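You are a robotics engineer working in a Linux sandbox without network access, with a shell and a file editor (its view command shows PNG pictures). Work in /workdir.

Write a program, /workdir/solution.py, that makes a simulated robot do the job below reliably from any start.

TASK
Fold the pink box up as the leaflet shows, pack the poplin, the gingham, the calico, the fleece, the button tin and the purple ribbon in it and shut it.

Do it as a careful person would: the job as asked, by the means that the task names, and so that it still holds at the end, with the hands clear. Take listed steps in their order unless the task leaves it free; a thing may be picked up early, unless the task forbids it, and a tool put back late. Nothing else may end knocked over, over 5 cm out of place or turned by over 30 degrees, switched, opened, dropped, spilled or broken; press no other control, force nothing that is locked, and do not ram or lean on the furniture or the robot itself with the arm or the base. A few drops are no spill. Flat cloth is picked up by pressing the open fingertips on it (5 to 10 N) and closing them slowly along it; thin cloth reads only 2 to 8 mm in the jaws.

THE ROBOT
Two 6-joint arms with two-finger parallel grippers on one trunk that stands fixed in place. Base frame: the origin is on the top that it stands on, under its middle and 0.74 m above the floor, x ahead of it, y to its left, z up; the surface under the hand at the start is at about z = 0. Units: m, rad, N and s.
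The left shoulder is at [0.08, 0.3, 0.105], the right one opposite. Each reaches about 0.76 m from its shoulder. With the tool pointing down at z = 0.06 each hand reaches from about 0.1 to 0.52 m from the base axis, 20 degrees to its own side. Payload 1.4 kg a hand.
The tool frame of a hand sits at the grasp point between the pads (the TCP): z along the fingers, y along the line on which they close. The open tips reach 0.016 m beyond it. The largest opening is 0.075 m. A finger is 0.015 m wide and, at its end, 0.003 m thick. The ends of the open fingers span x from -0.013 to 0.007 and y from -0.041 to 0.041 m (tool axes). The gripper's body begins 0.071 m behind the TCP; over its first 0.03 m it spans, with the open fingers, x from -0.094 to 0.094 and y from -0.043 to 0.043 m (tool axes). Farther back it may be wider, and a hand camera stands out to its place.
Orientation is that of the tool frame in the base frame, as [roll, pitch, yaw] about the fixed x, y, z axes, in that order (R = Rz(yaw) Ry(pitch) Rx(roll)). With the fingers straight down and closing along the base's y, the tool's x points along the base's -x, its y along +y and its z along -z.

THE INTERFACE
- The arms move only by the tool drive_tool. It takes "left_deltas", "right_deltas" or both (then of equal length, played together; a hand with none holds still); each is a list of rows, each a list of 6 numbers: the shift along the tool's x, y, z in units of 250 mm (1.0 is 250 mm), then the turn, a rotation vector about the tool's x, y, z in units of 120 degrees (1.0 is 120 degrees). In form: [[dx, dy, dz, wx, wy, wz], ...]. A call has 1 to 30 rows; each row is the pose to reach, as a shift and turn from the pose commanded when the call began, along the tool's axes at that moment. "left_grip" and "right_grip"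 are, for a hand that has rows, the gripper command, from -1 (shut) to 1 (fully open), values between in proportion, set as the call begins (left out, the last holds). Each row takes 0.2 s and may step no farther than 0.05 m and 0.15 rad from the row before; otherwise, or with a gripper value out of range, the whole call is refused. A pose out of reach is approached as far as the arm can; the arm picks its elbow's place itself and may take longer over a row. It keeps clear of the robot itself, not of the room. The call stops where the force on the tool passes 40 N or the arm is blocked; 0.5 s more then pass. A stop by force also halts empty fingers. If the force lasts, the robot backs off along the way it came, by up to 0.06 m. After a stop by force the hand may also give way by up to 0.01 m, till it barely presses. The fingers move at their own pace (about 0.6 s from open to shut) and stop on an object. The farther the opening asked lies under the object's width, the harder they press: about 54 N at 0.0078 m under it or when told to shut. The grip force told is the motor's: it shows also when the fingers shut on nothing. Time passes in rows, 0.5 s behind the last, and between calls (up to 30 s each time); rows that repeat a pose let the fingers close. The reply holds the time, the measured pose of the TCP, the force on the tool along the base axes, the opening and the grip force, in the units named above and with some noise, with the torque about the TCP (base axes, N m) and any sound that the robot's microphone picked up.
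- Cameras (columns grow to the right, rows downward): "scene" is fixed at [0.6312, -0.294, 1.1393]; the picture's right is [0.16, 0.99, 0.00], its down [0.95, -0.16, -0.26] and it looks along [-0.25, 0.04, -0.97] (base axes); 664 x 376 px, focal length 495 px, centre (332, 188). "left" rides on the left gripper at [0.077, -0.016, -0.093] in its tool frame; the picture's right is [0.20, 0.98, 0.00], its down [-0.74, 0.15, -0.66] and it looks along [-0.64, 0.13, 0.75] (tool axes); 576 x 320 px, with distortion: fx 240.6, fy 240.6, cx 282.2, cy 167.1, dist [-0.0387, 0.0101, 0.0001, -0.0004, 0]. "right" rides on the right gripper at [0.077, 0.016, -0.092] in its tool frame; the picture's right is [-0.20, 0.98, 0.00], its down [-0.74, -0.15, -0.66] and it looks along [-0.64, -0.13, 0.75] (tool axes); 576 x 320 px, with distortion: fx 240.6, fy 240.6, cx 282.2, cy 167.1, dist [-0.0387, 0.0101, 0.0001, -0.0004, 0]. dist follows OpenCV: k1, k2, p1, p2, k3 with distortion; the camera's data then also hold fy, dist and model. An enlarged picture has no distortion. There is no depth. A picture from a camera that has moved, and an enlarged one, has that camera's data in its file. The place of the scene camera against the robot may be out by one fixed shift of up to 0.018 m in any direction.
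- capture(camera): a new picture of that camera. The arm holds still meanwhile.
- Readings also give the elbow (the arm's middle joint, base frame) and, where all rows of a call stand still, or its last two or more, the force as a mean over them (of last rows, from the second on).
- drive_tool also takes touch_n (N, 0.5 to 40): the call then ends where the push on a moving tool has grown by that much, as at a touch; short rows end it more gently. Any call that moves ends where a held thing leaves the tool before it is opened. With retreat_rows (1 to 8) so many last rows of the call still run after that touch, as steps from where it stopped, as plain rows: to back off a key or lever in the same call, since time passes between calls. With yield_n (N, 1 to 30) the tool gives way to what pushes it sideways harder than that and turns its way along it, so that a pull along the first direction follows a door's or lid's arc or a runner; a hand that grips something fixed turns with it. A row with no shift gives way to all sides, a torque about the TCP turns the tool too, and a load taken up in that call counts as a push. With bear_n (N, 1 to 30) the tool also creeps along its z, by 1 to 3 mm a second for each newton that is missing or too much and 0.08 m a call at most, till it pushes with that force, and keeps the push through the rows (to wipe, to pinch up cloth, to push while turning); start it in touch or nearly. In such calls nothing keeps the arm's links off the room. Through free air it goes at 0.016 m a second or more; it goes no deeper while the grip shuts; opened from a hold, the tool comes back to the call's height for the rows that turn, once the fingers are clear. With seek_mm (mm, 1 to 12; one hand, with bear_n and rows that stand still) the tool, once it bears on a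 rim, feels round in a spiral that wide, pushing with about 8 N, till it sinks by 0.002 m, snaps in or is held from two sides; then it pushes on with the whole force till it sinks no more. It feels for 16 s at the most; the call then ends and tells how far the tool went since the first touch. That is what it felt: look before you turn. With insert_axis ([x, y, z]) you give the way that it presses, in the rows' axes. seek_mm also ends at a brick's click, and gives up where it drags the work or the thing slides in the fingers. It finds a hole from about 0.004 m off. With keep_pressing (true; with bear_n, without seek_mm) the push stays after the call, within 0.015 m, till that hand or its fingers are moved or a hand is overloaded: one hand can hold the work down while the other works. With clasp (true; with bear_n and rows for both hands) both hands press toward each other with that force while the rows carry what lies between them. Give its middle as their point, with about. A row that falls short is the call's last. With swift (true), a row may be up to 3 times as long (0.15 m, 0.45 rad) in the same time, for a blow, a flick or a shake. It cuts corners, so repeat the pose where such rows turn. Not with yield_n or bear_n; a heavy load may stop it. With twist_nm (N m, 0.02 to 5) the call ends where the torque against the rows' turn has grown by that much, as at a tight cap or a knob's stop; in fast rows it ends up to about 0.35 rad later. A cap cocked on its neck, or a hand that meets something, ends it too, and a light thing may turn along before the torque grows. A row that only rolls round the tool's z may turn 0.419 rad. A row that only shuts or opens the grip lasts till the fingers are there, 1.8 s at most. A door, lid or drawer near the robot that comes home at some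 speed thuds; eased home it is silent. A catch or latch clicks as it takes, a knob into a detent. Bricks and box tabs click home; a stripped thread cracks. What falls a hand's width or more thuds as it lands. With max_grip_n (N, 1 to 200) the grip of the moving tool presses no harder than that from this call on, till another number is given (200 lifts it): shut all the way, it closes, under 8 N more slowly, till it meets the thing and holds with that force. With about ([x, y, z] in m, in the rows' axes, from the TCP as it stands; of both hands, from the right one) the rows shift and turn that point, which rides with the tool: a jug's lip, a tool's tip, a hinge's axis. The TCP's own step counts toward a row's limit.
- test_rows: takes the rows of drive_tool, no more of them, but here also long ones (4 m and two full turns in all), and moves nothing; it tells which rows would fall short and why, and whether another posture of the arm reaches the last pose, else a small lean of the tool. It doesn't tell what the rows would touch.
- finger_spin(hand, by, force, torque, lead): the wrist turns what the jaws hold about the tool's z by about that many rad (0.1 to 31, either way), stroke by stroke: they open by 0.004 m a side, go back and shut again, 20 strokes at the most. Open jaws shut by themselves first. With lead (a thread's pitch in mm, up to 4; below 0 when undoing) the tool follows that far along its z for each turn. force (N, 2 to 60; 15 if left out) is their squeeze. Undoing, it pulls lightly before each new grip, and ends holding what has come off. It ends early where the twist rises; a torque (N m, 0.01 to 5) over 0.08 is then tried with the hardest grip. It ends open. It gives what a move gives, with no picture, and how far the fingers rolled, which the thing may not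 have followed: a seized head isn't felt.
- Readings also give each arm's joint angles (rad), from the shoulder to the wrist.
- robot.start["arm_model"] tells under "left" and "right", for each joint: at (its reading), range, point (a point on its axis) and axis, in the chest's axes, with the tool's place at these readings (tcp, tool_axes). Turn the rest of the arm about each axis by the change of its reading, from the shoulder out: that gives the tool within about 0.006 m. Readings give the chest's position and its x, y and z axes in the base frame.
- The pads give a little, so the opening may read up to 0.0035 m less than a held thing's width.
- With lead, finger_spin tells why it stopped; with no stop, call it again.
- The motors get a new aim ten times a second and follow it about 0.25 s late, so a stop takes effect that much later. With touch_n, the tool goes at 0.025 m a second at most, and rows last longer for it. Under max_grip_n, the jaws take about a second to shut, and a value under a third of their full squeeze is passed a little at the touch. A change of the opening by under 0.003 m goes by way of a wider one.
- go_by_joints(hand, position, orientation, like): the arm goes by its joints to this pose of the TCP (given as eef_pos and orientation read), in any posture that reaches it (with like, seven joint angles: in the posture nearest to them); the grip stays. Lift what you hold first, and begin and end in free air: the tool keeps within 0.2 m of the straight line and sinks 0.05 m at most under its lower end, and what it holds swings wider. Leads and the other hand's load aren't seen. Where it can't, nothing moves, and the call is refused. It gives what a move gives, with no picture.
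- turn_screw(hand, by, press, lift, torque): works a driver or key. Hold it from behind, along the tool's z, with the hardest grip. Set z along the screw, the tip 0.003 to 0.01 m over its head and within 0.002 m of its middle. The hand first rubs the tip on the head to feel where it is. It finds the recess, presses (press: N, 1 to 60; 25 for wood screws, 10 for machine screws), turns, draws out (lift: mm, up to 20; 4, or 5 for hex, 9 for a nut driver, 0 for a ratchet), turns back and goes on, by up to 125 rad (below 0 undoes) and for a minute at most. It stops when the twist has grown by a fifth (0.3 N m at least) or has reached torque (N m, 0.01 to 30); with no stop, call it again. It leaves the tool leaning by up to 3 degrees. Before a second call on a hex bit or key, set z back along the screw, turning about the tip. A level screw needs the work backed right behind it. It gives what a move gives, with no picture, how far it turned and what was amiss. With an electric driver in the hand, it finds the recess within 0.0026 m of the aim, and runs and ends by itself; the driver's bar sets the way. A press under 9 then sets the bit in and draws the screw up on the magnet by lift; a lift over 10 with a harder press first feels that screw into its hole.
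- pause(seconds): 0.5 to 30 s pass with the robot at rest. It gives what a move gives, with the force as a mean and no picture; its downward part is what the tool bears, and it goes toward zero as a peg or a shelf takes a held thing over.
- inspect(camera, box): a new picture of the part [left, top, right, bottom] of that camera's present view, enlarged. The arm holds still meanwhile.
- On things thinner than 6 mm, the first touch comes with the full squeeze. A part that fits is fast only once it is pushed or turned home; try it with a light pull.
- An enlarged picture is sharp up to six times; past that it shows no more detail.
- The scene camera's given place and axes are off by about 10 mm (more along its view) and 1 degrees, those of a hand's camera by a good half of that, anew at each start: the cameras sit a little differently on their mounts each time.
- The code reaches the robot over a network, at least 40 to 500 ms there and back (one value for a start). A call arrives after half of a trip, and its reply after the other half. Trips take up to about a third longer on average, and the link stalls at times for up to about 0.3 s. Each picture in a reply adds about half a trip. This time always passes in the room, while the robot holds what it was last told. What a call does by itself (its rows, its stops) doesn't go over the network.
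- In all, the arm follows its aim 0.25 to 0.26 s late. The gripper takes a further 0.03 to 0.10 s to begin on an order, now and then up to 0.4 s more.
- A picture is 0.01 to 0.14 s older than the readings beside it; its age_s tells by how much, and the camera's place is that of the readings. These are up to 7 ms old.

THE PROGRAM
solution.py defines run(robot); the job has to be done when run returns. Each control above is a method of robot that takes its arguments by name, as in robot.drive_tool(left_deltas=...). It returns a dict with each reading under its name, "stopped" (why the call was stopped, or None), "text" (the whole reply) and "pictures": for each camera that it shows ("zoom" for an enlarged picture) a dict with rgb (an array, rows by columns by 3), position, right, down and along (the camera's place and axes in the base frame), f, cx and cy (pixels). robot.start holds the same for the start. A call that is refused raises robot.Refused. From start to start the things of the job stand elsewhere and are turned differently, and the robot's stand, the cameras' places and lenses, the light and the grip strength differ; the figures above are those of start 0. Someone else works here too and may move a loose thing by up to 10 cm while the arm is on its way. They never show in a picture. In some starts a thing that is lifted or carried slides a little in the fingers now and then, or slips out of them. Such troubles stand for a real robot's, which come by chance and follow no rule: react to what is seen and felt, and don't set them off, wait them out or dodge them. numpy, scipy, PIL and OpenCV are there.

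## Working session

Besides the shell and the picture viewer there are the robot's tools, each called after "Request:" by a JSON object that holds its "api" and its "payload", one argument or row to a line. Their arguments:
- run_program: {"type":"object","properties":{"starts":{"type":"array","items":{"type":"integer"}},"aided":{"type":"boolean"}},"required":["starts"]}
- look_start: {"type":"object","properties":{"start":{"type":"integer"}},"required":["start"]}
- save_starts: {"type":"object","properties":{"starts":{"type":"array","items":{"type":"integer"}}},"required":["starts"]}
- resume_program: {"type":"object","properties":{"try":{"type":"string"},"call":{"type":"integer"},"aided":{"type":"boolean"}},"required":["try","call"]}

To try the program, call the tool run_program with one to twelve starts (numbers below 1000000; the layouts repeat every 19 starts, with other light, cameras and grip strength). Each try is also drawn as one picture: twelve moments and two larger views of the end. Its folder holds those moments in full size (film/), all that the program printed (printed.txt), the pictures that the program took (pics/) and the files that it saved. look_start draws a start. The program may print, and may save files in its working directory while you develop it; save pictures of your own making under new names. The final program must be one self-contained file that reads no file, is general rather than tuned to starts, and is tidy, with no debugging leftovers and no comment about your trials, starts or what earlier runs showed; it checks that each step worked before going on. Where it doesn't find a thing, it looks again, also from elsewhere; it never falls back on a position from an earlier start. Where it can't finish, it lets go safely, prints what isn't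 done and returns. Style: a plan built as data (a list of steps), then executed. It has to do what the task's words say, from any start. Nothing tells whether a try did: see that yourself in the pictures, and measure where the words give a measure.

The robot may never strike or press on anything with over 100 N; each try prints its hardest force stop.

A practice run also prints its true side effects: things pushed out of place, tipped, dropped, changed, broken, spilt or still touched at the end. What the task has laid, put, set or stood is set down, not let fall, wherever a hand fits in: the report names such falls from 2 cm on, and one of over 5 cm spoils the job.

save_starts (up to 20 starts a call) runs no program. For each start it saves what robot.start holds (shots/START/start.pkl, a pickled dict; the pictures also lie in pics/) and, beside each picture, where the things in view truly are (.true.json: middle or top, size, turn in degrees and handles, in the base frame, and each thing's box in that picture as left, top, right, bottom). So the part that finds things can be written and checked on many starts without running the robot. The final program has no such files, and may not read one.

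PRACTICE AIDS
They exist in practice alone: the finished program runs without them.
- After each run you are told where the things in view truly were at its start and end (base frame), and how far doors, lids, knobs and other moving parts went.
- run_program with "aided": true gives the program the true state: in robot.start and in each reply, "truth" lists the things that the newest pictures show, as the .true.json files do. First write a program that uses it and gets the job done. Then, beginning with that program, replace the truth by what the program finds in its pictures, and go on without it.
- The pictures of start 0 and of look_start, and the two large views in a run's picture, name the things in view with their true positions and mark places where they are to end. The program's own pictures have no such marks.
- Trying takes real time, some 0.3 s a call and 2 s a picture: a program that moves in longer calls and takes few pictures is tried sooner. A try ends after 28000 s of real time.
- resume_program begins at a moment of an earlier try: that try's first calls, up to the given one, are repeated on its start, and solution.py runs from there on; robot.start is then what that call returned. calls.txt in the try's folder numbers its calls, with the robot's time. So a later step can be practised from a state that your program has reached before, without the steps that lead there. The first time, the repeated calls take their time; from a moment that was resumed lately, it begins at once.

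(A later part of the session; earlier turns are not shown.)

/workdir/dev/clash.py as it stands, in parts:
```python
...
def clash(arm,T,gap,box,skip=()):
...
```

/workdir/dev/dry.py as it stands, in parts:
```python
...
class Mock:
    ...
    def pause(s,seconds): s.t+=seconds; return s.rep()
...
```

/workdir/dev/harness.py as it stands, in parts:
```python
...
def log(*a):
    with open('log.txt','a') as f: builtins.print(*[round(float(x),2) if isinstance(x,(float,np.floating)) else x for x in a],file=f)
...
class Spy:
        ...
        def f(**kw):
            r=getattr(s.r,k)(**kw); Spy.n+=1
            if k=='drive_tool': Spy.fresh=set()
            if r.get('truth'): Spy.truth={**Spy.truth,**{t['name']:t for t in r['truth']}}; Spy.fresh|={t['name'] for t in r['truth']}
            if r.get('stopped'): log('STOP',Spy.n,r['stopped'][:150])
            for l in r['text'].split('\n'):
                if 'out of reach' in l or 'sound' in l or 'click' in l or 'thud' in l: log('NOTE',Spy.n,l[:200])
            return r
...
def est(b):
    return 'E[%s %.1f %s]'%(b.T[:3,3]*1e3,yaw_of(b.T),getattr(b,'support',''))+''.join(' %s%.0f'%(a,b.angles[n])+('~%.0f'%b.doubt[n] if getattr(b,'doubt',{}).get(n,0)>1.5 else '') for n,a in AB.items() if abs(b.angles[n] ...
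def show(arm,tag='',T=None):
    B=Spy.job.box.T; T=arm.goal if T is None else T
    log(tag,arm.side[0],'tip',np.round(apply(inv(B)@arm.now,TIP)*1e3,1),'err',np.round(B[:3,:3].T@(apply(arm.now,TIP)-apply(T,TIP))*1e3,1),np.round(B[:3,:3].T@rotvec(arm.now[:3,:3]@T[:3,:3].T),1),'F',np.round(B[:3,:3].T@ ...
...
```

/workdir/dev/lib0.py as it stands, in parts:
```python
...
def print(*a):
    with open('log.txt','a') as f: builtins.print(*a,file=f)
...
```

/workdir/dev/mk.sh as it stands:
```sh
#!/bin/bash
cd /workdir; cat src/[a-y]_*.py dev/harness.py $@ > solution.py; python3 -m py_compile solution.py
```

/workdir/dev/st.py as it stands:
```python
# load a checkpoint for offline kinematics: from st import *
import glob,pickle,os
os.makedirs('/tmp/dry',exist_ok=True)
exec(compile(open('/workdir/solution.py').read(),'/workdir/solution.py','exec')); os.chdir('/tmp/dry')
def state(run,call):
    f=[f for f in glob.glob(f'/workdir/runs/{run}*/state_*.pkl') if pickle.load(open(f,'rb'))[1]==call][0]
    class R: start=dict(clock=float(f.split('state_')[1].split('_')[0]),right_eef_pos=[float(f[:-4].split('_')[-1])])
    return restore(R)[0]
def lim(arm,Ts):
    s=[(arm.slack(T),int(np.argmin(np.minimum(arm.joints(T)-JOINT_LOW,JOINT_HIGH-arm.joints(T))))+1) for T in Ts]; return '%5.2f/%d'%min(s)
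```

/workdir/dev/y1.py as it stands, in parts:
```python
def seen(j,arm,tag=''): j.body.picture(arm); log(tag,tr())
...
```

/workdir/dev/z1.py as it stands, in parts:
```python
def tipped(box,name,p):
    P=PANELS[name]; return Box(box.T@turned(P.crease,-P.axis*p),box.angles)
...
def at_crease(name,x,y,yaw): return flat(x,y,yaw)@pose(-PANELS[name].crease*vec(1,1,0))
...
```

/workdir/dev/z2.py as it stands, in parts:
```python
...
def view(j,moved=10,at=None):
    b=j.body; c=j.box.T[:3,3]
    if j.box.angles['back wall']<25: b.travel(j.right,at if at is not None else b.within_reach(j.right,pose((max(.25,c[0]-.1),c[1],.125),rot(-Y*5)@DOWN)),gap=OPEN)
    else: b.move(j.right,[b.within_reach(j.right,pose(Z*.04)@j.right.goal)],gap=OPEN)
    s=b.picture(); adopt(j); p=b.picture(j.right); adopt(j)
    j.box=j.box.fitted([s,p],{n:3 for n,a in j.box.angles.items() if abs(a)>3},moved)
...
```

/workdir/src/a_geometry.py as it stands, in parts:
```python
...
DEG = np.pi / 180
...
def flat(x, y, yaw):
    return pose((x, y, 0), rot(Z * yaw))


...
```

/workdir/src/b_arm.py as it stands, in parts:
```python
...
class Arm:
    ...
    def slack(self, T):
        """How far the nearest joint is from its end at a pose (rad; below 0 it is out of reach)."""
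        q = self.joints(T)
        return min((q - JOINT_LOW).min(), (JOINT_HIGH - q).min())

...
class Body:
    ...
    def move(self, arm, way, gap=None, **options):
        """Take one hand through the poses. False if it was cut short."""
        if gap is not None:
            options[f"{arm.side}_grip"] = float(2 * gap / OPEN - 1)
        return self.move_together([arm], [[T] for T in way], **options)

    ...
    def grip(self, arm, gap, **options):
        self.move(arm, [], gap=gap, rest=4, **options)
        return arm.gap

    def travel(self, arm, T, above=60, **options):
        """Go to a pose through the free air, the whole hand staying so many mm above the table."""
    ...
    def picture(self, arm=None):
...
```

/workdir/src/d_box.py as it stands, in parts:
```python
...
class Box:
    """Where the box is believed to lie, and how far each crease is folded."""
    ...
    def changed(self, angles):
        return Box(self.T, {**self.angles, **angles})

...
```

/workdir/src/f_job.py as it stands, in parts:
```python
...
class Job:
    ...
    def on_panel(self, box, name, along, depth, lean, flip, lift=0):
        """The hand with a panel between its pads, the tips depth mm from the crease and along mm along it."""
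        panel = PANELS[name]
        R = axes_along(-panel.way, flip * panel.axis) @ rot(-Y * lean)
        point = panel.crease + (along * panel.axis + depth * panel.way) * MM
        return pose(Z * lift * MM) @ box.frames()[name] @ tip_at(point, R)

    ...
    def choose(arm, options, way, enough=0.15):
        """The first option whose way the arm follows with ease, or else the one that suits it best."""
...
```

```bash
cd /workdir && for f in z1 z2 z3 z4 z5 z6 p1 p2 p3 p5; do echo "#### $f"; cat dev/$f.py; done
```

```text
#### z1
def tipped(box,name,p):
    P=PANELS[name]; return Box(box.T@turned(P.crease,-P.axis*p),box.angles)
def bw(j,top=92,holds=(15,),t0=25,name='left side'):
    arm=j.right; b=j.body; s=PANELS[name].axis[1]
    def ps(f,p,d=15): return j.on_panel(tipped(j.box,'back wall',p),name,20*s,d,-t0*f*s,f)
    ways=lambda o:([ps(o,0,55),ps(o,0)],[arm.pressing(ps(o,p),-Z*2*min(1,p/20)) for p in np.linspace(0,top,14)],[ps(o,p) for p in np.linspace(top,0,14)],[ps(o,0,55)])
    o=j.choose(arm,(1,-1),lambda o:sum(ways(o),[]),.1); w=ways(o); log('# bw',o)
    b.travel(arm,w[0][0],gap=30,above=45); b.move(arm,w[0],step=20)
    for h in holds:
        b.grip(arm,0); show(arm,'shut')
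        b.move(arm,w[1],step=25,turn=6,rest=1); j.body.picture(); show(arm,'tipped',ps(o,top))
        for k in range(0,h,30): b.robot.pause(seconds=min(30,h-k))
        show(arm,'held',ps(o,top))
        b.move(arm,w[2],step=25,rest=1); b.grip(arm,30); seen(j,None,'after %d'%h)
    b.move(arm,w[3]); j.box.angles['back wall']=top*.5; view(j)
def at_crease(name,x,y,yaw): return flat(x,y,yaw)@pose(-PANELS[name].crease*vec(1,1,0))
def over(j,name,W,top=150,hold=15,d=19,L=31.5):
    arm=j.right; b=j.body; A=j.box.T; an=j.box.angles; a0=an[name]; p=an['back wall']; h=max(a0,30-p if name=='flap' else 30)
    def ways(o):
        ps=lambda t,q,a,d: j.on_panel(tipped(Box(between(A@pose(PANELS[name].crease),W@pose(PANELS[name].crease),t)@pose(-PANELS[name].crease),{**an,name:a}),'back wall',p*q),name,0,d,*o)
        d0=d-L*(1-np.cos((h-a0)*DEG))
        return [ps(0,0,h,55),ps(0,0,h,d0)],[ps(0,0,h,d),ps(0,.3,55,d),ps(.3,.7,70,d),ps(.6,1,85,d),ps(1,1,min(top,105),d)]+[arm.pressing(ps(1,1,a,d),-Z) for a in np.linspace(min(115,top),top,5)],[ps(1,1,a,d) for a in np.linspace(top,.7*top+5,5)]+[ps(1,0,.7*top-15,d)],[ps(1,0,.7*top-15,55)]
    o=j.choose(arm,[(l*f2,f) for l in (0,5,10) for f2 in (1,-1) for f in (1,-1)],lambda o:sum(ways(o),[]),.08); w=ways(o); log('# over',o)
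    b.travel(arm,w[0][0],gap=42,above=45); b.move(arm,w[0],step=15,rest=1); seen(j,arm,'in'); b.grip(arm,0); seen(j,arm); show(arm,'shut')
    b.move(arm,w[1],step=25,turn=6,rest=1); b.picture(); show(arm,'over'); seen(j,arm); b.robot.pause(seconds=hold)
    b.move(arm,w[2],rest=1); b.grip(arm,24); b.move(arm,w[3]); j.box=Box(W,{**an,name:.7*top-16}); view(j,15)
PLAN=[None]*22+[(carry,'left side',0,[flat(.36,-.34,155)]),(ear,'right back ear',150,88),(ear,'left back ear',150,88),(bw,36,(1,),10),
 (carry,'left side',0,[at_crease('flap',.26,-.5,128)]),(over,'flap',at_crease('flap',.28,-.5,152))]
def fix(j): j.box.angles.update({'left side':92,'right side':91})
PLAN=[None]*28+[(fix,),(carry,'left side',0,[at_crease('left wing',.27,-.36,68)]),(over,'left wing',at_crease('left wing',.29,-.36,103)),(fix,),
(carry,'left side',0,[at_crease("right wing",.27,-.32,114)]),(over,'right wing',at_crease('right wing',.29,-.29,72))]
#### z2
def stop_front(j):
    arm=j.left; b=j.body; B=j.box.T
    at=lambda l,y,z: B@tip_at(mm(0,y,z),rot(X*l)@rot(Z*-90)@DOWN@rot(Z*180),mm(6,0,16))
    l=j.choose(arm,range(35,60,5),lambda l:[at(l,-90,60),at(l,-74,15)]); log('# stop',l,arm.joints(at(l,-74,15)),at(l,-74,15)[:3,0])
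    b.travel(arm,at(l,-95,60),gap=OPEN); b.move(arm,[at(l,-90,15),at(l,-74,15)],step=15,rest=1); j.unpin_way=[at(l,-90,15),at(l,-130,60)]
def shut(j,u=105):
    arm=j.right; b=j.body; a0=j.box.angles['back wall']
    def ps(phi,off=0,f=0,du=0):
        F=j.box.changed({'back wall':min(phi,90),'lid':max(0,phi-90)}).frames()['lid']
        R=j.box.T[:3,:3]@rot(-X*np.interp(phi,(90,170),(48,15)))@rot(Z*180)@DOWN
        tool=mm(0,3,16)
        return arm.pressing(tip_at(apply(F,mm(0,110.3+u+du,-off)),R,tool),F[:3,2]*f,tool)
    log('#',ps(a0)[:3,:3]); why(arm,[ps(a0,15,0,45)]+[ps(p) for p in range(50,181,10)])
    side=pose(j.box.T[:3,0]*-.13); b.travel(arm,b.within_reach(arm,pose(Z*.1)@ps(a0,-140,0,-90)),gap=0,above=70); b.move(arm,[b.within_reach(arm,T) for T in (ps(a0,-40,0,45),ps(a0,15,0,45),ps(a0,15,0,36))],step=20); stop_front(j); b.move(arm,[ps(a0+5,15),ps(a0+10),ps(60),ps(75)],step=15)
    for p in (90,120,130,140,150,160,170,175,180):
        b.move(arm,[ps(p,0,1.5,-8*(p>110))],step=10,rest=1); b.picture(j.left); show(arm,p,ps(p,0,0,-8*(p>110)))
        if p==130:
            b.grip(j.left,12); b.picture(j.left); show(arm,'opened',ps(p,0,0,-8)); G=j.left.goal
            b.move(j.left,[pose(j.box.T[:3,:3]@mm(0,y,z))@G for y,z in ((-8,24),(-70,50))],step=15); b.picture(j.left); show(arm,'left',ps(p,0,0,-8))
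    b.move(arm,[ps(180,0,6,-8)],rest=2); b.picture(j.left); show(arm,'press',ps(180))
def let(j,t):
    arm=j.right; b=j.body
    for k in range(0,t,30): b.robot.pause(seconds=min(30,t-k))
    b.move(arm,[b.within_reach(arm,pose(Z*.07)@arm.now)],step=10); b.picture(j.left); seen(j,None,'free'); b.robot.pause(seconds=30); b.picture(j.left); seen(j,None,'30 s')
PLAN=[None]*34+[(fix,),(carry,'left side',0,[flat(.36,-.31,130)]),(fix,),(bw,76,(10,),15),(fix,),(carry,'left side',-20,[flat(.35,-.17,155)]),(shut,),(let,1)]
def view(j,moved=10,at=None):
    b=j.body; c=j.box.T[:3,3]
    if j.box.angles['back wall']<25: b.travel(j.right,at if at is not None else b.within_reach(j.right,pose((max(.25,c[0]-.1),c[1],.125),rot(-Y*5)@DOWN)),gap=OPEN)
    else: b.move(j.right,[b.within_reach(j.right,pose(Z*.04)@j.right.goal)],gap=OPEN)
    s=b.picture(); adopt(j); p=b.picture(j.right); adopt(j)
    j.box=j.box.fitted([s,p],{n:3 for n,a in j.box.angles.items() if abs(a)>3},moved)
def stop_front(j):
    arm=j.left; b=j.body; name='right side'; s=PANELS[name].axis[1]
    at=lambda o,d: j.on_panel(j.box,name,-(38+(d-20)*.8)*s,d+4,-o[0]*o[1]*s,o[1])
    o=j.choose(arm,[(42,1),(42,-1)],lambda o:[at(o,70),at(o,20)]); log('# stop',o,arm.joints(at(o,20)),at(o,20)[:3,0])
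    b.travel(arm,at(o,70),gap=24); b.move(arm,[at(o,20)],step=15,rest=1); b.grip(arm,0); j.box.angles[name]=89; b.move(arm,[at(o,20)],rest=1); show(arm,'hold'); j.unpin_way=[at(o,20)]*3+[at(o,60),at(o,90)]
def shut(j):
    arm=j.right; b=j.body; a0=j.box.angles['back wall']
    def ps(phi,g,off=0,du=0,f=0,fr=0,fy=0):
        F=j.box.changed({'back wall':min(phi,90),'lid':max(0,phi-90)}).frames()['lid']
        R=j.box.T[:3,:3]@rot(-X*np.interp(phi,(92,130),(48,10)))@rot(Z*180)@DOWN
        tool=mm(0,-g/2,16)
        return arm.pressing(tip_at(apply(F,mm(0,233+du,-off)),R,tool),F[:3,2]*f-F[:3,1]*fr-j.box.T[:3,1]*fy,tool)
    b.travel(arm,b.within_reach(arm,pose(Z*.1)@ps(a0,0,-140,-108)),gap=70,above=70); b.move(arm,[b.within_reach(arm,T) for T in (ps(a0,70,-40,27),ps(a0,70,12,27),ps(a0,70,12,15))],step=20)
    stop_front(j)
    b.move(arm,[b.within_reach(arm,T) for T in [ps(a0,70,12,-10),ps(50,70,0,-10)]]+[ps(p,70,0,-10,1) for p in (60,75,90)],step=15,rest=1)
    for g in (55,42): b.move(arm,[ps(90,g,0,-10,1.3)],gap=g,rest=1)
    for p,g,fr in ((88,30,2),(80,25,2),(70,20,1),(60,15,0),(52,9,0),(48,5,0)): b.move(arm,[ps(p,g,0,-10,1,fr)],gap=g,rest=1); b.picture(arm); b.picture(j.left); show(arm,g,ps(p,g,0,-10))
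    b.robot.pause(seconds=20)
    for p,g in ((60,15),(70,20),(80,26),(90,40)): b.move(arm,[ps(p,g,0,-10,1)],gap=g,rest=1)
    b.move(arm,[ps(100,40,0,0,1.3,-1)],rest=1); b.picture(j.left); show(arm,'up',ps(100,40))
    for g in (27,15,8): b.move(arm,[ps(104,g,0,4,.8)],gap=g,rest=1)
    b.move(arm,[ps(109,8,0,4,1,5)],step=4,rest=1); b.picture(arm); show(arm,'notch',ps(109,8,0,4))
    b.grip(j.left,12); G=j.left.goal; b.picture(j.left); show(arm,'opened',ps(109,8,0,4))
    b.move(j.left,[pose(j.box.T[:3,:3]@mm(x,y,z))@G for x,y,z in ((0,-8,24),(-50,-90,50))],step=15)
    for p,fr,fy in ((120,4,0),(132,2.5,.3),(142,1.5,.3),(155,.8,0),(163,.5,0),(168,.5,0),(174,.3,0),(180,0,0)):
        b.move(arm,[ps(p,8,0,4,1.4,fr,fy)],step=8,rest=1); b.picture(j.left); show(arm,p,ps(p,8,0,4))
        if arm.force[2]>9: return
    b.move(arm,[ps(180,8,0,4,7)],rest=2); b.picture(j.left); show(arm,'press',ps(180,8,0,4))
PLAN[40]=(shut,)
PLAN[38]=(lambda j:j.box.angles.update({'left side':84}),)
PLAN[40]=(lambda j:(j.box.angles.update({'right side':84}),shut(j)),)
#### z3
def shut(j):
    arm=j.right; b=j.body; a0=j.box.angles['back wall']; X0=0
    def ps(phi,g,off=0,du=-26,f=0,fr=0,fy=0):
        F=j.box.changed({'back wall':min(phi,90),'lid':max(0,phi-90)}).frames()['lid']
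        R=j.box.T[:3,:3]@rot(-X*np.interp(phi,(103,166,169,173),(48,-15,-15,5)))@rot(Z*180)@DOWN
        tool=mm(0,-g/2,16)
        return arm.pressing(tip_at(apply(F,mm(X0,233+du,-off)),R,tool),F[:3,2]*f-F[:3,1]*fr-j.box.T[:3,1]*fy,tool)
    why(arm,[ps(p,27) for p in range(100,181,5)])
    b.travel(arm,b.within_reach(arm,pose(Z*.1)@ps(a0,0,-140,-108)),gap=70,above=70); W=[arm.goal,ps(a0,70,-50,42),ps(a0,70,-10,42),ps(a0,70,12,32),ps(a0,70,12,15)]; W=W[:1]+[turned(apply(T,TIP),unit(np.cross(apply(T,-TOOL)-arm.foot,Z))*20)@T for T in W[1:]]; why(arm,W); b.move(arm,[b.within_reach(arm,between(A,B,t)) for A,B in zip(W,W[1:]) for t in np.linspace(0,1,9)[1:]],step=20)
    stop_front(j)
    b.move(arm,[b.within_reach(arm,T) for T in [ps(a0,70,12),ps(50,70)]]+[ps(p,70,f=1) for p in (60,75,90)],step=15,rest=1)
    b.move(arm,[ps(105,70,f=1.3,fr=1)],rest=1); b.picture(j.left); show(arm,'up',ps(105,70))
    bias=np.zeros(6)
    def go(p,g,n=1,**k):
        nonlocal bias
        q=arm.joints(ps(p,g))
        for i in range(n):
            b.move(arm,[b.within_reach(arm,arm.true_pose(arm.joints(ps(p,g,**k))+bias))],gap=g,rest=1,step=8)
            bias+=.6*(q-arm.joints(arm.now))
        b.picture(j.left); show(arm,(p,g),ps(p,g))
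    for g in (55,47,40,34): go(105,g,2,f=1,fr=2)
    go(110,34,2,f=1,fr=3); b.picture(arm)
    b.grip(j.left,12); G=j.left.goal
    b.move(j.left,[pose(j.box.T[:3,:3]@mm(x,y,z))@G for x,y,z in ((0,-8,24),(-50,-90,50))],step=15)
    for p,g,fr,fy in ((120,34,2.5,0),(132,34,1.5,.3),(142,34,1.2,.3),(155,34,.8,0),(164,34,.5,0),(168,34,.3,0),(172,40,.3,0),(176,42,.3,0),(180,42,0,0)):
        go(p,g,1,f=1.4,fr=fr,fy=fy)
        if arm.force[2]>9: return
    for f in (7,14): b.move(arm,[ps(180,42,f=f)],rest=2); b.picture(j.left); show(arm,'press',ps(180,42))
    b.read(b.robot.pause(seconds=20))
#### z4
def ease(j): j.box.angles.update({'left side':86,'right side':86})
PLAN=[None]*25+[(lambda j:(ease(j),bw(j,36,(1,),10)),),(ease,),(carry,'left side',0,[at_crease('flap',.26,-.5,128)]),(over,'flap',at_crease('flap',.28,-.5,152),108,3),
(ease,),(carry,'left side',0,[at_crease('left wing',.27,-.36,68)]),(over,'left wing',at_crease('left wing',.29,-.36,103)),(ease,),
(carry,'left side',0,[at_crease("right wing",.27,-.32,114)]),(over,'right wing',at_crease('right wing',.29,-.29,72)),
(ease,),(carry,'left side',0,[flat(.36,-.31,130)]),(ease,),(bw,76,(10,),15),(ease,),(carry,'left side',-20,[flat(.35,-.17,155)])]
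PLAN+=[(ease,),(shut,),(let,1)]
#### z5
def wing_touch(j,B,arm,theta,w,o,off=0,f=0,fr=0,fn=0,bb=12,u=218):
    s=np.sign(B[1,0])*(1 if arm is j.left else -1); name='right wing' if s>0 else 'left wing'
    fs=Box(B,{**j.box.angles,'back wall':min(theta,90),'lid':max(0,theta-90),name:w}).frames()
    tilt,lean,spin=o
    R=B[:3,:3]@rot(X*lean)@rot(Y*s*tilt)@rot(Z*spin)@DOWN
    p=apply(fs[name],mm(s*(96.8+bb),u,0))+B[:3,0]*s*(off+2.5)*MM
    return arm.pressing(tip_at(p,R),-B[:3,0]*s*f-fs['lid'][:3,1]*fr+fs['lid'][:3,2]*fn)
def clasp(j,W=100,F=5):
    b=j.body; B=j.box.T; a0=j.box.angles['back wall']; opts={}
    for arm in b.arms:
        opts[arm.side]=j.choose(arm,[(t,l,sp) for l in (0,10,20,30,-10) for t in (35,45,55) for sp in (90,-90)],lambda o:[wing_touch(j,B,arm,th,W,o,off) for th in (a0,70,100,130,165) for off in (0,30)],.12)
    log('#',opts)
    at=lambda th,w,**k:[wing_touch(j,B,arm,th,w,opts[arm.side],**k) for arm in b.arms]
    def rep(th,w):
        b.picture(); b.picture(j.right)
        for arm,T in zip(b.arms,at(th,w)): show(arm,(th,w),T); Spy.fresh=set()
    for arm,T in zip(b.arms,at(a0,90,off=45)): b.travel(arm,b.within_reach(arm,pose(Z*.07)@T),gap=0,above=150); b.move(arm,[T])
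    b.move_together(b.arms,[at(a0,90,off=25),at(a0,90,off=8,f=1.5),at(a0,W,f=F)],step=6,rest=1); rep(a0,W)
    for th,fr in ((60,0),(80,.7),(95,1.2),(112,1.2),(128,.7),(140,.3),(152,0),(163,0)):
        b.move_together(b.arms,[at(t,W,f=F,fr=fr,fn=.45) for t in (th-8,th)],step=8,rest=1); rep(th,W)
    b.robot.pause(seconds=15)
    b.move_together(b.arms,[at(163,87,f=1,fn=.2),at(163,87,off=25)],step=6,rest=1); rep(163,87)
    b.robot.pause(seconds=30); rep(163,87)
PLAN=[None]*29+[(ease,),(carry,'left side',0,[at_crease('left wing',.27,-.36,68)]),(over,'left wing',at_crease('left wing',.29,-.36,103),100,1),(ease,),
(carry,'left side',0,[at_crease("right wing",.27,-.32,114)]),(over,'right wing',at_crease('right wing',.29,-.29,72),100,1),
(ease,),(carry,'left side',0,[flat(.36,-.31,130)]),(ease,),(bw,76,(10,),15),(ease,),(carry,'left side',0,[flat(.35,-.3,200)]),(ease,),(carry,'left side',0,[flat(.28,-.19,265)]),(clasp,)]
#### z6
def lidf(j,th,**an): return j.box.changed({'back wall':min(th,90),'lid':max(0,th-90),**an}).frames()
def corner(R,n,y): return mm(7 if R[:,0]@n>0 else -13,y,16)
def rep(j,tag,pairs,cam):
    j.body.picture(); j.body.picture(cam)
    for arm,T in pairs: show(arm,tag,T); Spy.fresh=set()
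def swing(j,top=138):
    b=j.body; B=j.box.T; a0=j.box.angles['back wall']; L,Rr=j.left,j.right
    hold=lambda o,d: pose(B[:3,1]*.003)@j.on_panel(j.box.changed({'front wall':89.5}),'front wall',50+(d-24)*.8,d,o[0]*o[1],o[1])
    o=j.choose(L,[(l,f) for l in (-52,52) for f in (1,-1) if hold((l,f),24)[:3,2]@B[:3,0]>0],lambda o:[hold(o,70),hold(o,24)]); log('# hold',o,apply(inv(B)@hold(o,24),TIP),hold(o,24)[:3,0])
    def hook(lam,th,off=0,up=0,f=0,fr=0):
        F=lidf(j,th)['lid']; R=B[:3,:3]@rot(X*lam[0])@rot(Z*lam[1])@DOWN; y=25*np.sign(R[:,1]@B[:3,1])
        p=apply(F,mm(0,230,0)) if th>90+lam[0] else apply(F,mm(0,244,0))+R[:,2]*.014
        return Rr.pressing(tip_at(p+B[:3,0]*.065+B[:3,1]*off*MM+Z*up*MM,R,mm(0,y,16)),F[:3,2]*f-F[:3,1]*fr,mm(0,y,16))
    way=lambda l:[hook(l,a0,20,60),hook(l,a0,20)]+[hook(l,th,f=.6*min(1,(th-a0)/50),fr=.8*(th>130)) for th in np.linspace(a0,top,12)]
    l=j.choose(Rr,[(l,s) for l in (10,15,20,25,30) for s in (0,180)],way,.08); log('# hook',l); w=way(l)
    b.travel(Rr,w[0],gap=50,above=165)
    b.travel(L,hold(o,70),gap=30); b.move(L,[hold(o,24)],step=15); b.grip(L,0); show(L,'hold')
    b.move(Rr,w[1:],step=15,rest=1); rep(j,'up',[(Rr,hook(l,top))],Rr)
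    b.grip(L,24); b.move(L,[hold(o,60),pose(B[:3,:3]@mm(-80,0,20))@hold(o,60)],step=15); rep(j,'free',[(Rr,hook(l,top))],L)
def wings(j,t0=138,t1=163,F=4.5,G=35):
    b=j.body; B=j.box.T; L,Rr=j.left,j.right
    def st(arm,o,th,g,f=0,up=0,out=0,fn=0):
        s=-1 if arm is L else 1; Fr=lidf(j,th)['lid']; J=Fr[:3,:3]@vec(-s*np.cos(28*DEG),0,-np.sin(28*DEG))
        D=B[:3,:3]@rot(X*o[0])@-Z; z=unit(D-J*(D@J)); R=np.c_[np.cross(J*o[1],z),J*o[1],z]
        T=tip_at(apply(Fr,mm(s*(63.5+out),212,0))+Z*up*MM,R,corner(R,Fr[:3,2],o[1]*g/2))
        return arm.pressing(T,-B[:3,0]*s*f+Fr[:3,2]*fn)
    os_={a.side:j.choose(a,[(l,f) for l in (-10,0,10,20,30) for f in (1,-1)],lambda o:[st(a,o,t0,70,up=40),st(a,o,t0,G,F),st(a,o,t1,G,F)],.08) for a in b.arms}; log('#',os_)
    one=lambda a,*p,**k: st(a,os_[a.side],*p,**k); at=lambda *p,**k:[one(a,*p,**k) for a in b.arms]
    b.move(L,[one(L,t0,70,up=15,out=90),one(L,t0,70,up=15),one(L,t0,70,fn=.4)],step=15,gap=70,rest=1)
    b.move(Rr,[b.within_reach(Rr,pose(Z*.035)@Rr.goal)],step=10); rep(j,'left holds',[(L,one(L,t0,70))],L)
    b.travel(Rr,one(Rr,t0,70,up=40,out=10),gap=70,above=150); b.move(Rr,[one(Rr,t0,70)],step=12,rest=1); rep(j,'both',zip(b.arms,at(t0,70)),L)
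    gr=lambda g:dict(left_grip=2*g/OPEN-1,right_grip=2*g/OPEN-1)
    for g,f in ((60,0),(52,.2),(45,.45),(40,.7),(G,1)): b.move_together(b.arms,[at(t0,g,F*f,fn=.4)],rest=1,**gr(g))
    rep(j,'squeezed',zip(b.arms,at(t0,G)),L)
    for th in (150,t1): b.move_together(b.arms,[at(th,G,F,fn=.5)],step=6,rest=1); rep(j,th,zip(b.arms,at(th,G)),L)
    b.move_together(b.arms,[at(t1,50,0,fn=.5)],rest=2,**gr(50)); rep(j,'opened',zip(b.arms,at(t1,50)),L)
    b.robot.pause(seconds=10)
    b.move_together(b.arms,[at(t1,50,up=15),at(t1,50,up=60,out=10)],step=8); rep(j,'off',[(L,None)],L)
    b.robot.pause(seconds=30); rep(j,'30 s',[(L,None)],L)
PLAN[43:]=[(swing,),(wings,)]
#### p1
G15={'poplin':(.279,.215,-35),'gingham':(.367,.146,-40),'calico':(.231,.153,-41),'fleece':(.32,.084,-36),'button tin':(.189,.087,0),'purple ribbon':(.268,.026,0)}
def item_way(P,Q,o):
    lean,spin,turn=o
    H=tip_at(Z*(.004+abs(np.sin(lean*DEG))*.006),rot(Z*spin)@rot(Y*lean)@DOWN); Q=Q@pose(R=rot(Z*turn))
    up=lambda W,z: pose(Z*(z-W[2,3]))@W
    return [up(P,.04)@H,P@H],[between(up(P,.05),up(Q,.05),t)@H for t in np.linspace(0,1,8)]+[Q@H],[up(Q,.05)@H]
def shift(j,arm,name,P,Q):
    b=j.body; rnd=name in('button tin','purple ribbon')
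    if rnd: P=pose(P[:3,3],Q[:3,:3])
    o=j.choose(arm,[(l,s,t) for l in (0,-10,10,-20,20,-30,30,-40,40) for s in (0,180) for t in (0,180)],lambda o:sum(item_way(P,Q,o),[]),.06); w=item_way(P,Q,o); log('# shift',name,arm.side,o)
    b.travel(arm,w[0][0],gap=62,above=50); b.move(arm,w[0],step=15,rest=1); b.grip(arm,0,max_grip_n=25); show(arm,'gripped')
    b.move(arm,w[1][:-1],step=25,rest=2); show(arm,'over'); b.move(arm,w[1][-1:],step=10,rest=1); show(arm,'down'); b.grip(arm,50,max_grip_n=200); b.move(arm,w[2],step=15); b.picture(arm)
    t=Spy.truth.get(name); log('  at',apply(inv(j.box.T),vec(*t['centre']))*1e3,t['yaw'],t['tilt']); j.park(arm)
def pack(j,name,slot):
    P=flat(*G15[name])@pose(Z*.008); at=lambda s:j.box.T@pose(mm(*s),rot(Z*90))
    try: shift(j,j.right,name,P,at(slot))
    except Failed:
        j.park(j.right); shift(j,j.left,name,P,at((-58,5,3))); shift(j,j.right,name,at((-58,5,3)),at(slot))
PLAN[43:]=[(pack,'poplin',(58,5,3)),(pack,'gingham',(0,5,3)),(pack,'calico',(58,5,19)),(pack,'fleece',(0,5,19)),(pack,'button tin',(-58,-20,3)),(pack,'purple ribbon',(-58,32,3))]
_travel=Body.travel
def box_top(box): fr=box.frames(); return max(apply(fr[n],p.outline)[:,2].max() for n,p in PANELS.items())/MM
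def _tv(self,arm,T,above=60,**k): return _travel(self,arm,T,max(above,box_top(Spy.job.box)+25),**k)
Body.travel=_tv
#### p2
def lid_at(j,th,bw=None,**an):
    a0=j.box.angles['back wall']; bw=min(88,a0+.55*(th-a0)) if bw is None else bw
    return j.box.changed({'back wall':bw,'lid':th-bw,**an}).frames()
def st(j,arm,o,th,g,f=0,up=0,out=0,fn=0,back=0,lam=None):
    B=j.box.T; s=-1 if arm is j.left else 1; Fr=lid_at(j,th)['lid']; Fo=lid_at(j,max(th,138))['lid']
    lam=np.interp(th,[110,138],[o[2],o[0]]) if lam is None else lam
    J=Fo[:3,:3]@vec(-s*np.cos(28*DEG),0,-np.sin(28*DEG))
    D=B[:3,:3]@rot(X*lam)@-Z; z=unit(D-J*(D@J)); R=np.c_[np.cross(J*o[1],z),J*o[1],z]
    k=np.clip((th-lam-85)/30,0,1)
    p=(1-k)*(apply(Fr,mm(s*68,244,0))+z*.016)+k*apply(Fr,mm(s*63.5,212,0))
    T=tip_at(p+B[:3,:3]@mm(s*out,back,up),R,corner(R,Fo[:3,2],o[1]*g/2))
    return arm.pressing(T,-B[:3,0]*s*f+Fr[:3,2]*fn)
def rep(j,tag,pairs,*cams):
    j.body.picture()
    for c in cams: j.body.picture(c)
    for arm,T in pairs: show(arm,tag,T); Spy.fresh=set()
gr=lambda g:dict(left_grip=2*g/OPEN-1,right_grip=2*g/OPEN-1)
def swing2(j,t0=138):
    b=j.body; a0=j.box.angles['back wall']+j.box.angles['lid']
    way=lambda a,o:[st(j,a,o,a0,75,up=48,back=8),st(j,a,o,a0,75,back=8)]+[st(j,a,o,th,75,fn=.35*min(1,(th-a0)/60)) for th in np.linspace(a0,t0,14)]
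    j.os={a.side:j.choose(a,[(l,f,l2) for l2 in (0,10,15,20,25,30,35,40,45) for l in (0,10) for f in (1,-1)],lambda o:way(a,o)+[st(j,a,o,t0,35,4.5),st(j,a,o,165,35,4.5)],.06) for a in b.arms}; log('#',j.os)
    w=[way(a,j.os[a.side]) for a in b.arms]
    for a,ww in zip(b.arms,w): b.travel(a,ww[0],gap=75)
    w=list(zip(*w)); b.move_together(b.arms,w[:3],step=15,rest=1); rep(j,'hooked',zip(b.arms,w[2]),j.left)
    b.move_together(b.arms,w[3:11],step=12,rest=1); rep(j,'half',zip(b.arms,w[10]),j.left)
    b.move_together(b.arms,w[11:],step=12,rest=1); rep(j,'up',zip(b.arms,w[-1]),j.left)
def wings2(j,t0=138,t1=163,F=4.5,G=35):
    b=j.body; L=j.left
    at=lambda *p,**k:[st(j,a,j.os[a.side],*p,**k) for a in b.arms]
    for g,f in ((60,0),(52,.2),(45,.45),(40,.7),(G,1)): b.move_together(b.arms,[at(t0,g,F*f,fn=.35)],rest=1,**gr(g))
    rep(j,'squeezed',zip(b.arms,at(t0,G)),L)
    for th in (150,t1): b.move_together(b.arms,[at(th,G,F,fn=.5)],step=6,rest=1); rep(j,th,zip(b.arms,at(th,G)),L)
    b.move_together(b.arms,[at(t1,50,0,fn=.5)],rest=2,**gr(50)); rep(j,'opened',zip(b.arms,at(t1,50)),L)
    b.robot.pause(seconds=10)
    b.move_together(b.arms,[at(t1,50,up=15),at(t1,50,up=60,out=10)],step=8); rep(j,'off',[(L,None)],L)
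    b.robot.pause(seconds=30); rep(j,'30 s',[(L,None)],L)
PLAN[49:]=[(swing2,),(wings2,)]
#### p3
def swing3(j,t0=132,t1=140):
    b=j.body; B=j.box.T; L,Rr=j.left,j.right; a0=j.box.angles['back wall']+j.box.angles['lid']
    def hold(l,d,f=0): R=B[:3,:3]@rot(X*l)@axes_along(-Z,Y); return L.pressing(tip_at(apply(B,mm(-62,-65,42.5))-R[:,2]*d*MM,R,mm(-13,0,9)),-Z*f)
    l=j.choose(L,(30,35,40),lambda l:[hold(l,0,5),hold(l,40)],.06); log('# hold',l,L.slack(hold(l,0)))
    way=lambda a,o:[st(j,a,o,a0,75,up=55,back=20),st(j,a,o,a0,75,back=20)]+[st(j,a,o,th,75,fn=.7*min(1,(th-a0)/60)) for th in np.linspace(a0,t1,14)]
    end=lambda a,o:[st(j,a,o,t1,75,up=30),st(j,a,o,t0,35,4.5),st(j,a,o,165,35,4.5)]
    opts=[(l,f,l2) for l2 in (0,10,15,20,25,30,35,40,45) for l in (0,10) for f in (-1,1)]
    j.os={'left':j.choose(L,opts,lambda o:end(L,o),.06),'right':j.choose(Rr,opts,lambda o:way(Rr,o)+end(Rr,o),.06)}; log('#',j.os)
    for th in (60,90,110,125,140):
        bw=min(88,a0+.55*(th-a0)); bx=j.box.changed({'back wall':bw,'lid':th-bw}); log('#',th,clash(L,hold(l,0),50,bx,('wall top','inner wall','front wall')),clash(Rr,st(j,Rr,j.os['right'],th,75),75,bx),clash(L,st(j,L,j.os['left'],th,75),75,bx))
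    w=way(Rr,j.os['right']); b.travel(Rr,w[0],gap=75)
    b.travel(L,hold(l,40),gap=50); b.move(L,[hold(l,0),hold(l,0,5)],step=12,rest=1); show(L,'hold',hold(l,0))
    b.move(Rr,w[1:],step=12,rest=1); rep(j,'up',[(Rr,st(j,Rr,j.os['right'],t1,75))],L)
    o=j.os['left']; out=pose(B[:3,:3]@mm(-130,0,10))
    b.move(L,[hold(l,0),hold(l,40),out@hold(l,40)],step=15); rep(j,'free',[(Rr,st(j,Rr,j.os['right'],t1,75))],L)
    b.move(L,L.swing_to(L.goal,st(j,L,o,t1,75,up=20,out=100))+[st(j,L,o,t1,75,up=20),st(j,L,o,t1,75)],gap=75,step=20)
    at=[st(j,a,j.os[a.side],t0,75,fn=.35) for a in b.arms]
    b.move_together(b.arms,[at],step=8,rest=1); rep(j,'both',zip(b.arms,at),L)
PLAN[49:]=[(swing3,),(wings2,132)]
#### p5
def cage(j,arm,o,th,bw,ph,al,f=0,fz=.25,out=0,up=0,u=216):
    B=j.box.T; s=-1 if arm is j.left else 1; Fr=lid_at(j,th,bw)['lid']; c,n=np.cos(ph*DEG),np.sin(ph*DEG)
    x,d=96.8+31.3*c+1.5*n+out,1.5+31.3*n-1.5*c; dt=75*np.sin(al*DEG)
    J=Fr[:3,:3]@vec(-s*np.cos(al*DEG),0,-np.sin(al*DEG)); D=B[:3,:3]@rot(X*o[0])@-Z; z=unit(D-J*(D@J)); R=np.c_[np.cross(J*o[1],z),J*o[1],z]
    p=apply(Fr,mm(s*(x-(dt-d)*np.tan(al*DEG)),u,dt))
    return arm.pressing(tip_at(p+Z*up*MM,R,corner(R,Fr[:3,2],-o[1]*37.5)),-B[:3,0]*s*f-Z*fz,mm(0,-o[1]*37.5,8))
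def wings3(j,t0=134,t1=157):
    b=j.body; L=j.left; bias={a.side:np.zeros(6) for a in b.arms}
    def go(th,bw,ph,al,f,tag=1,servo=0,**k):
        want=[cage(j,a,j.os[a.side],th,bw,ph,al,0,0,**k) for a in b.arms]
        b.move_together(b.arms,[[a.true_pose(a.joints(cage(j,a,j.os[a.side],th,bw,ph,al,f,**k))+bias[a.side]) for a in b.arms]],step=5,turn=2,rest=1)
        for a,T in zip(b.arms,want): bias[a.side]+=servo*(a.joints(T)-a.joints(a.now))
        if tag: rep(j,(th,ph,al),zip(b.arms,want),L,j.right)
    go(147,88,50,25,0,0,.6,out=8); go(147,88,50,25,0,1,.4,out=6); go(147,86,55,25,1.8); go(138,80,62,28,2); go(135,78,75,31,2.2); go(t0,78,88,33,2.5,0); go(t0,78,99,33,2.8); go(145,84,99,33,2.8,0); go(t1,88,99,33,2.8)
    go(t1,88,90,30,0,out=12); go(163,88,90,27,0,0,out=16); b.robot.pause(seconds=10)
    go(163,88,90,27,0,out=16,up=50); b.robot.pause(seconds=30); rep(j,'30 s',[(L,None)],L,j.right)
PLAN[50:]=[(wings3,)]
```

View /workdir/pics/leaf.png

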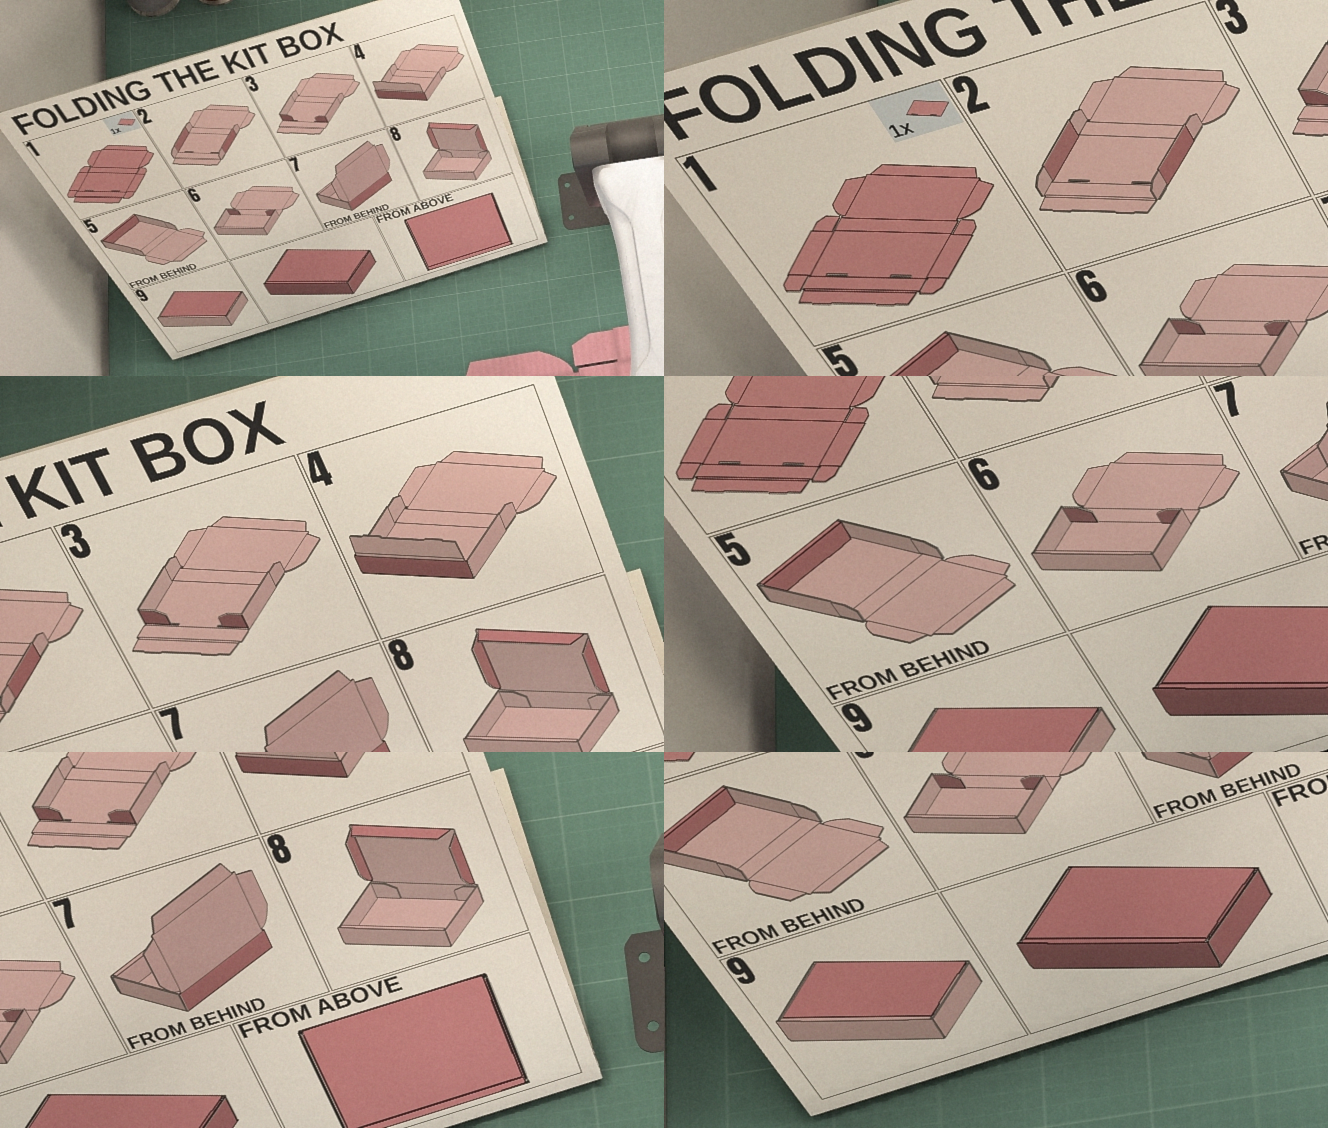

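View /workdir/start0/pics/000_scene.png

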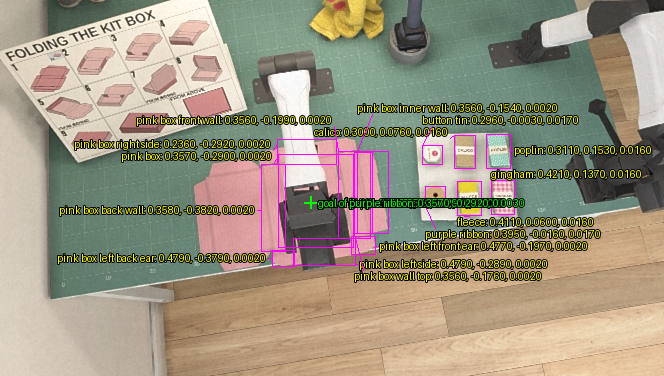

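```bash
cd /workdir && cat > dev/q1.py <<'EOF'
def fold_ways(j,box,name,o,top,along=0,d=19,h=30,q=0,L=31.5):
    """q: share of the back wall's angle by which the lid is lowered"""
    an=box.angles; a0=an[name]; p=(an['back wall']+an['lid'])*q; h=max(h,a0)
    ps=lambda t,a,d: j.on_panel(tipped(box.changed({name:a}),'back wall',p*t),name,along,d,*o)
    d0=d-L*(1-np.cos((h-a0)*DEG)); e=.7*top-15
    return [ps(0,h,55),ps(0,h,d0)],[ps(min(1,1.3*t),h+(top-h)*t,d) for t in np.linspace(0,1,10)],[ps(1-t,top+(e-top)*min(1,1.3*t),d) for t in np.linspace(0,1,6)],[ps(0,e,55)]
def fold(j,side,name,top,hold,along=0,q=0,h=30):
    arm=getattr(j,side); b=j.body
    ways=lambda o:fold_ways(j,j.box,name,o,top,along,q=q,h=h)
    o=j.choose(arm,[(l*f2,f) for l in (0,5,10,15,20) for f2 in (1,-1) for f in (1,-1)],lambda o:sum(ways(o),[]),.08); w=ways(o); log('# fold',name,o,clash(arm,w[0][1],42,j.box,(name,)),clash(arm,w[1][-1],2,tipped(j.box.changed({name:top}),'back wall',q*j.box.angles['back wall']),(name,)))
    b.travel(arm,w[0][0],gap=42,above=45); b.move(arm,w[0],step=15,rest=1); seen(j,arm,'in'); b.grip(arm,0); show(arm,'shut')
    b.move(arm,w[1],step=25,turn=6,rest=1); b.picture(); show(arm,'over'); b.robot.pause(seconds=hold)
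    b.move(arm,w[2],rest=1); b.grip(arm,24); b.move(arm,w[3]); j.box=j.box.changed({name:.7*top-16}); view(j,15)
EOF
cat > /tmp/s1.py <<'EOF'
import sys; sys.path.insert(0,'/workdir/dev')
from st import *
j=state('035',340); an={**j.box.angles,'back wall':34}
print(est(j.box))
def best(arm,box,name,top,**k):
    r=[(min(arm.slack(T) for T in sum(fold_ways(j,box,name,(l,f),top,**k),[])),l,f) for l in (-20,-10,0,10,20) for f in (1,-1)]
    r0=[x for x in r if x[1]==0]
    return '%5.2f|%5.2f(%3d,%2d)'%(max(r0)[0],*max(r))
print('flap')
for yaw in (90,110,130,150,170,190):
    print(yaw,[best(j.right,Box(at_crease('flap',x,y,yaw),an),'flap',150,q=1) for x,y in ((.25,-.5),(.3,-.5),(.35,-.5),(.25,-.42),(.3,-.42),(.35,-.42))])
an['flap']=89
for name,s in (('left wing',-1),('right wing',1)):
  for arm in j.body.arms:
    print(name,arm.side)
    for yaw in (240,255,270,285):
        print(yaw,[best(arm,Box(flat(x,y,yaw),an),name,100,h=35) for x,y in ((.25,-.11),(.25,-.19),(.25,-.27),(.29,-.11),(.29,-.19),(.29,-.27))])
EOF
dev/mk.sh dev/clash.py dev/y[1-6].py dev/z[1-6].py dev/p[1235].py dev/q1.py && python3 /tmp/s1.py
```

```text
E[[ 380.79 -314.94   -0.41] 147.3 533] LS96 RS93~2 LFE86~2 RFE88~2 FW88 WT81~3 IW97~3 LBE80~3 RBE89~3
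flap
90 ['-0.48|-0.25(-20,-1)', '-0.75|-0.38(-20,-1)', '-0.85|-0.71(-20,-1)', '-0.45|-0.32(-20,-1)', '-0.61|-0.43(-20,-1)', '-0.86|-0.67(-20,-1)']
110 ['-0.41|-0.10( 20, 1)', '-0.70|-0.25( 20, 1)', '-0.79|-0.31(-20,-1)', '-0.39|-0.20(-20,-1)', '-0.46|-0.24(-20,-1)', '-0.70|-0.35(-20,-1)']
130 ['-0.20| 0.15( 20, 1)', '-0.35| 0.08( 20, 1)', '-0.66|-0.05( 20, 1)', '-0.27|-0.05( 20, 1)', '-0.39|-0.10( 20, 1)', '-0.74|-0.21( 20, 1)']
150 ['-0.13| 0.20( 20, 1)', '-0.13| 0.29( 20, 1)', '-0.22| 0.31( 20, 1)', '-0.12| 0.13( 20, 1)', '-0.19| 0.14( 20, 1)', '-0.32| 0.11( 20, 1)']
170 ['-0.25|-0.01( 20, 1)', '-0.29| 0.05( 20, 1)', '-0.41| 0.08( 20, 1)', '-0.12| 0.11( 20, 1)', '-0.11| 0.20( 20, 1)', '-0.15| 0.26( 20, 1)']
190 ['-0.34|-0.19( 20, 1)', '-0.41|-0.18( 20, 1)', '-0.65|-0.19( 20, 1)', '-0.21|-0.06( 20, 1)', '-0.24|-0.00( 20, 1)', '-0.31| 0.02( 20, 1)']
left wing left
240 [' 0.48| 0.57( 20,-1)', '-0.22| 0.67( 20,-1)', '-0.22|-0.22(-20,-1)', ' 0.20| 0.53( 20,-1)', '-0.22| 0.51( 20,-1)', '-0.22|-0.22(-20,-1)']
255 [' 0.60| 0.77( 20,-1)', '-0.22| 0.70( 20,-1)', '-0.22|-0.22(-20,-1)', ' 0.43| 0.74( 20,-1)', '-0.22| 0.57( 20,-1)', '-0.22|-0.22(-20,-1)']
270 [' 0.49| 0.64( 10,-1)', '-0.22| 0.62( 20,-1)', '-0.22|-0.22(-20,-1)', ' 0.47| 0.73( 10,-1)', '-0.22| 0.54( 20,-1)', '-0.22|-0.22(-20,-1)']
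285 [' 0.34| 0.35( 10,-1)', '-0.02| 0.17( 20,-1)', '-0.22|-0.22(-10, 1)', ' 0.34| 0.47( 10,-1)', '-0.22| 0.23( 20,-1)', '-0.22|-0.22(-10,-1)']
left wing right
240 ['-0.93|-0.86( 20, 1)', '-0.91|-0.86( 20, 1)', '-0.62|-0.49(-20, 1)', '-0.91|-0.84( 20, 1)', '-0.88|-0.83( 20, 1)', '-0.84|-0.62(-20, 1)']
255 ['-0.89|-0.84( 20, 1)', '-0.87|-0.70(-20, 1)', '-0.53|-0.52(-10, 1)', '-0.86|-0.81( 20, 1)', '-0.84|-0.80(-20,-1)', '-0.58|-0.58(-10, 1)']
270 ['-0.84|-0.81(-20,-1)', '-0.66|-0.49(-20, 1)', '-0.47|-0.31( 20,-1)', '-0.80|-0.77(-20,-1)', '-0.76|-0.57(-20, 1)', '-0.69|-0.25( 20,-1)']
285 ['-0.77|-0.69(-20, 1)', '-0.66|-0.47( 20,-1)', '-0.22|-0.02( 20,-1)', '-0.71|-0.71(  0,-1)', '-0.67|-0.37( 20,-1)', '-0.19| 0.22( 20,-1)']
right wing left
240 ['-0.65|-0.65(-10, 1)', '-0.65|-0.65(-10, 1)', '-0.65|-0.64(-20, 1)', '-0.60|-0.58( 20, 1)', '-0.61|-0.60( 10, 1)', '-0.61|-0.61( 10, 1)']
255 ['-0.76|-0.72( 20,-1)', '-0.75|-0.71( 20,-1)', '-0.75|-0.70( 20,-1)', '-0.72|-0.70(-20, 1)', '-0.73|-0.69( 20,-1)', '-0.73|-0.69( 20,-1)']
270 ['-0.82|-0.75( 20,-1)', '-0.82|-0.75( 20,-1)', '-0.82|-0.74( 20,-1)', '-0.80|-0.74( 20,-1)', '-0.80|-0.73( 20,-1)', '-0.81|-0.73( 20,-1)']
285 ['-0.87|-0.78( 20,-1)', '-0.87|-0.77( 20,-1)', '-0.87|-0.76( 20,-1)', '-0.85|-0.77( 20,-1)', '-0.86|-0.76( 20,-1)', '-0.86|-0.76( 20,-1)']
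right wing right
240 [' 0.45| 0.52(-10, 1)', ' 0.43| 0.43(  0, 1)', ' 0.20| 0.31( 10, 1)', ' 0.51| 0.53(-10, 1)', ' 0.43| 0.47(-10, 1)', ' 0.36| 0.36(  0, 1)']
255 [' 0.44| 0.53(-10, 1)', ' 0.40| 0.40(  0, 1)', ' 0.04| 0.19( 20, 1)', ' 0.46| 0.54(-10, 1)', ' 0.43| 0.43(  0, 1)', ' 0.12| 0.31( 10, 1)']
270 [' 0.43| 0.43(  0, 1)', ' 0.21| 0.31( 10, 1)', '-0.16| 0.06( 20, 1)', ' 0.43| 0.43(  0, 1)', ' 0.24| 0.31( 10, 1)', '-0.18| 0.19( 20, 1)']
285 [' 0.39| 0.39(  0, 1)', '-0.03| 0.19( 20, 1)', '-0.40|-0.24( 20, 1)', ' 0.33| 0.33(  0, 1)', '-0.10| 0.19( 20, 1)', '-0.69|-0.23( 20, 1)']
```

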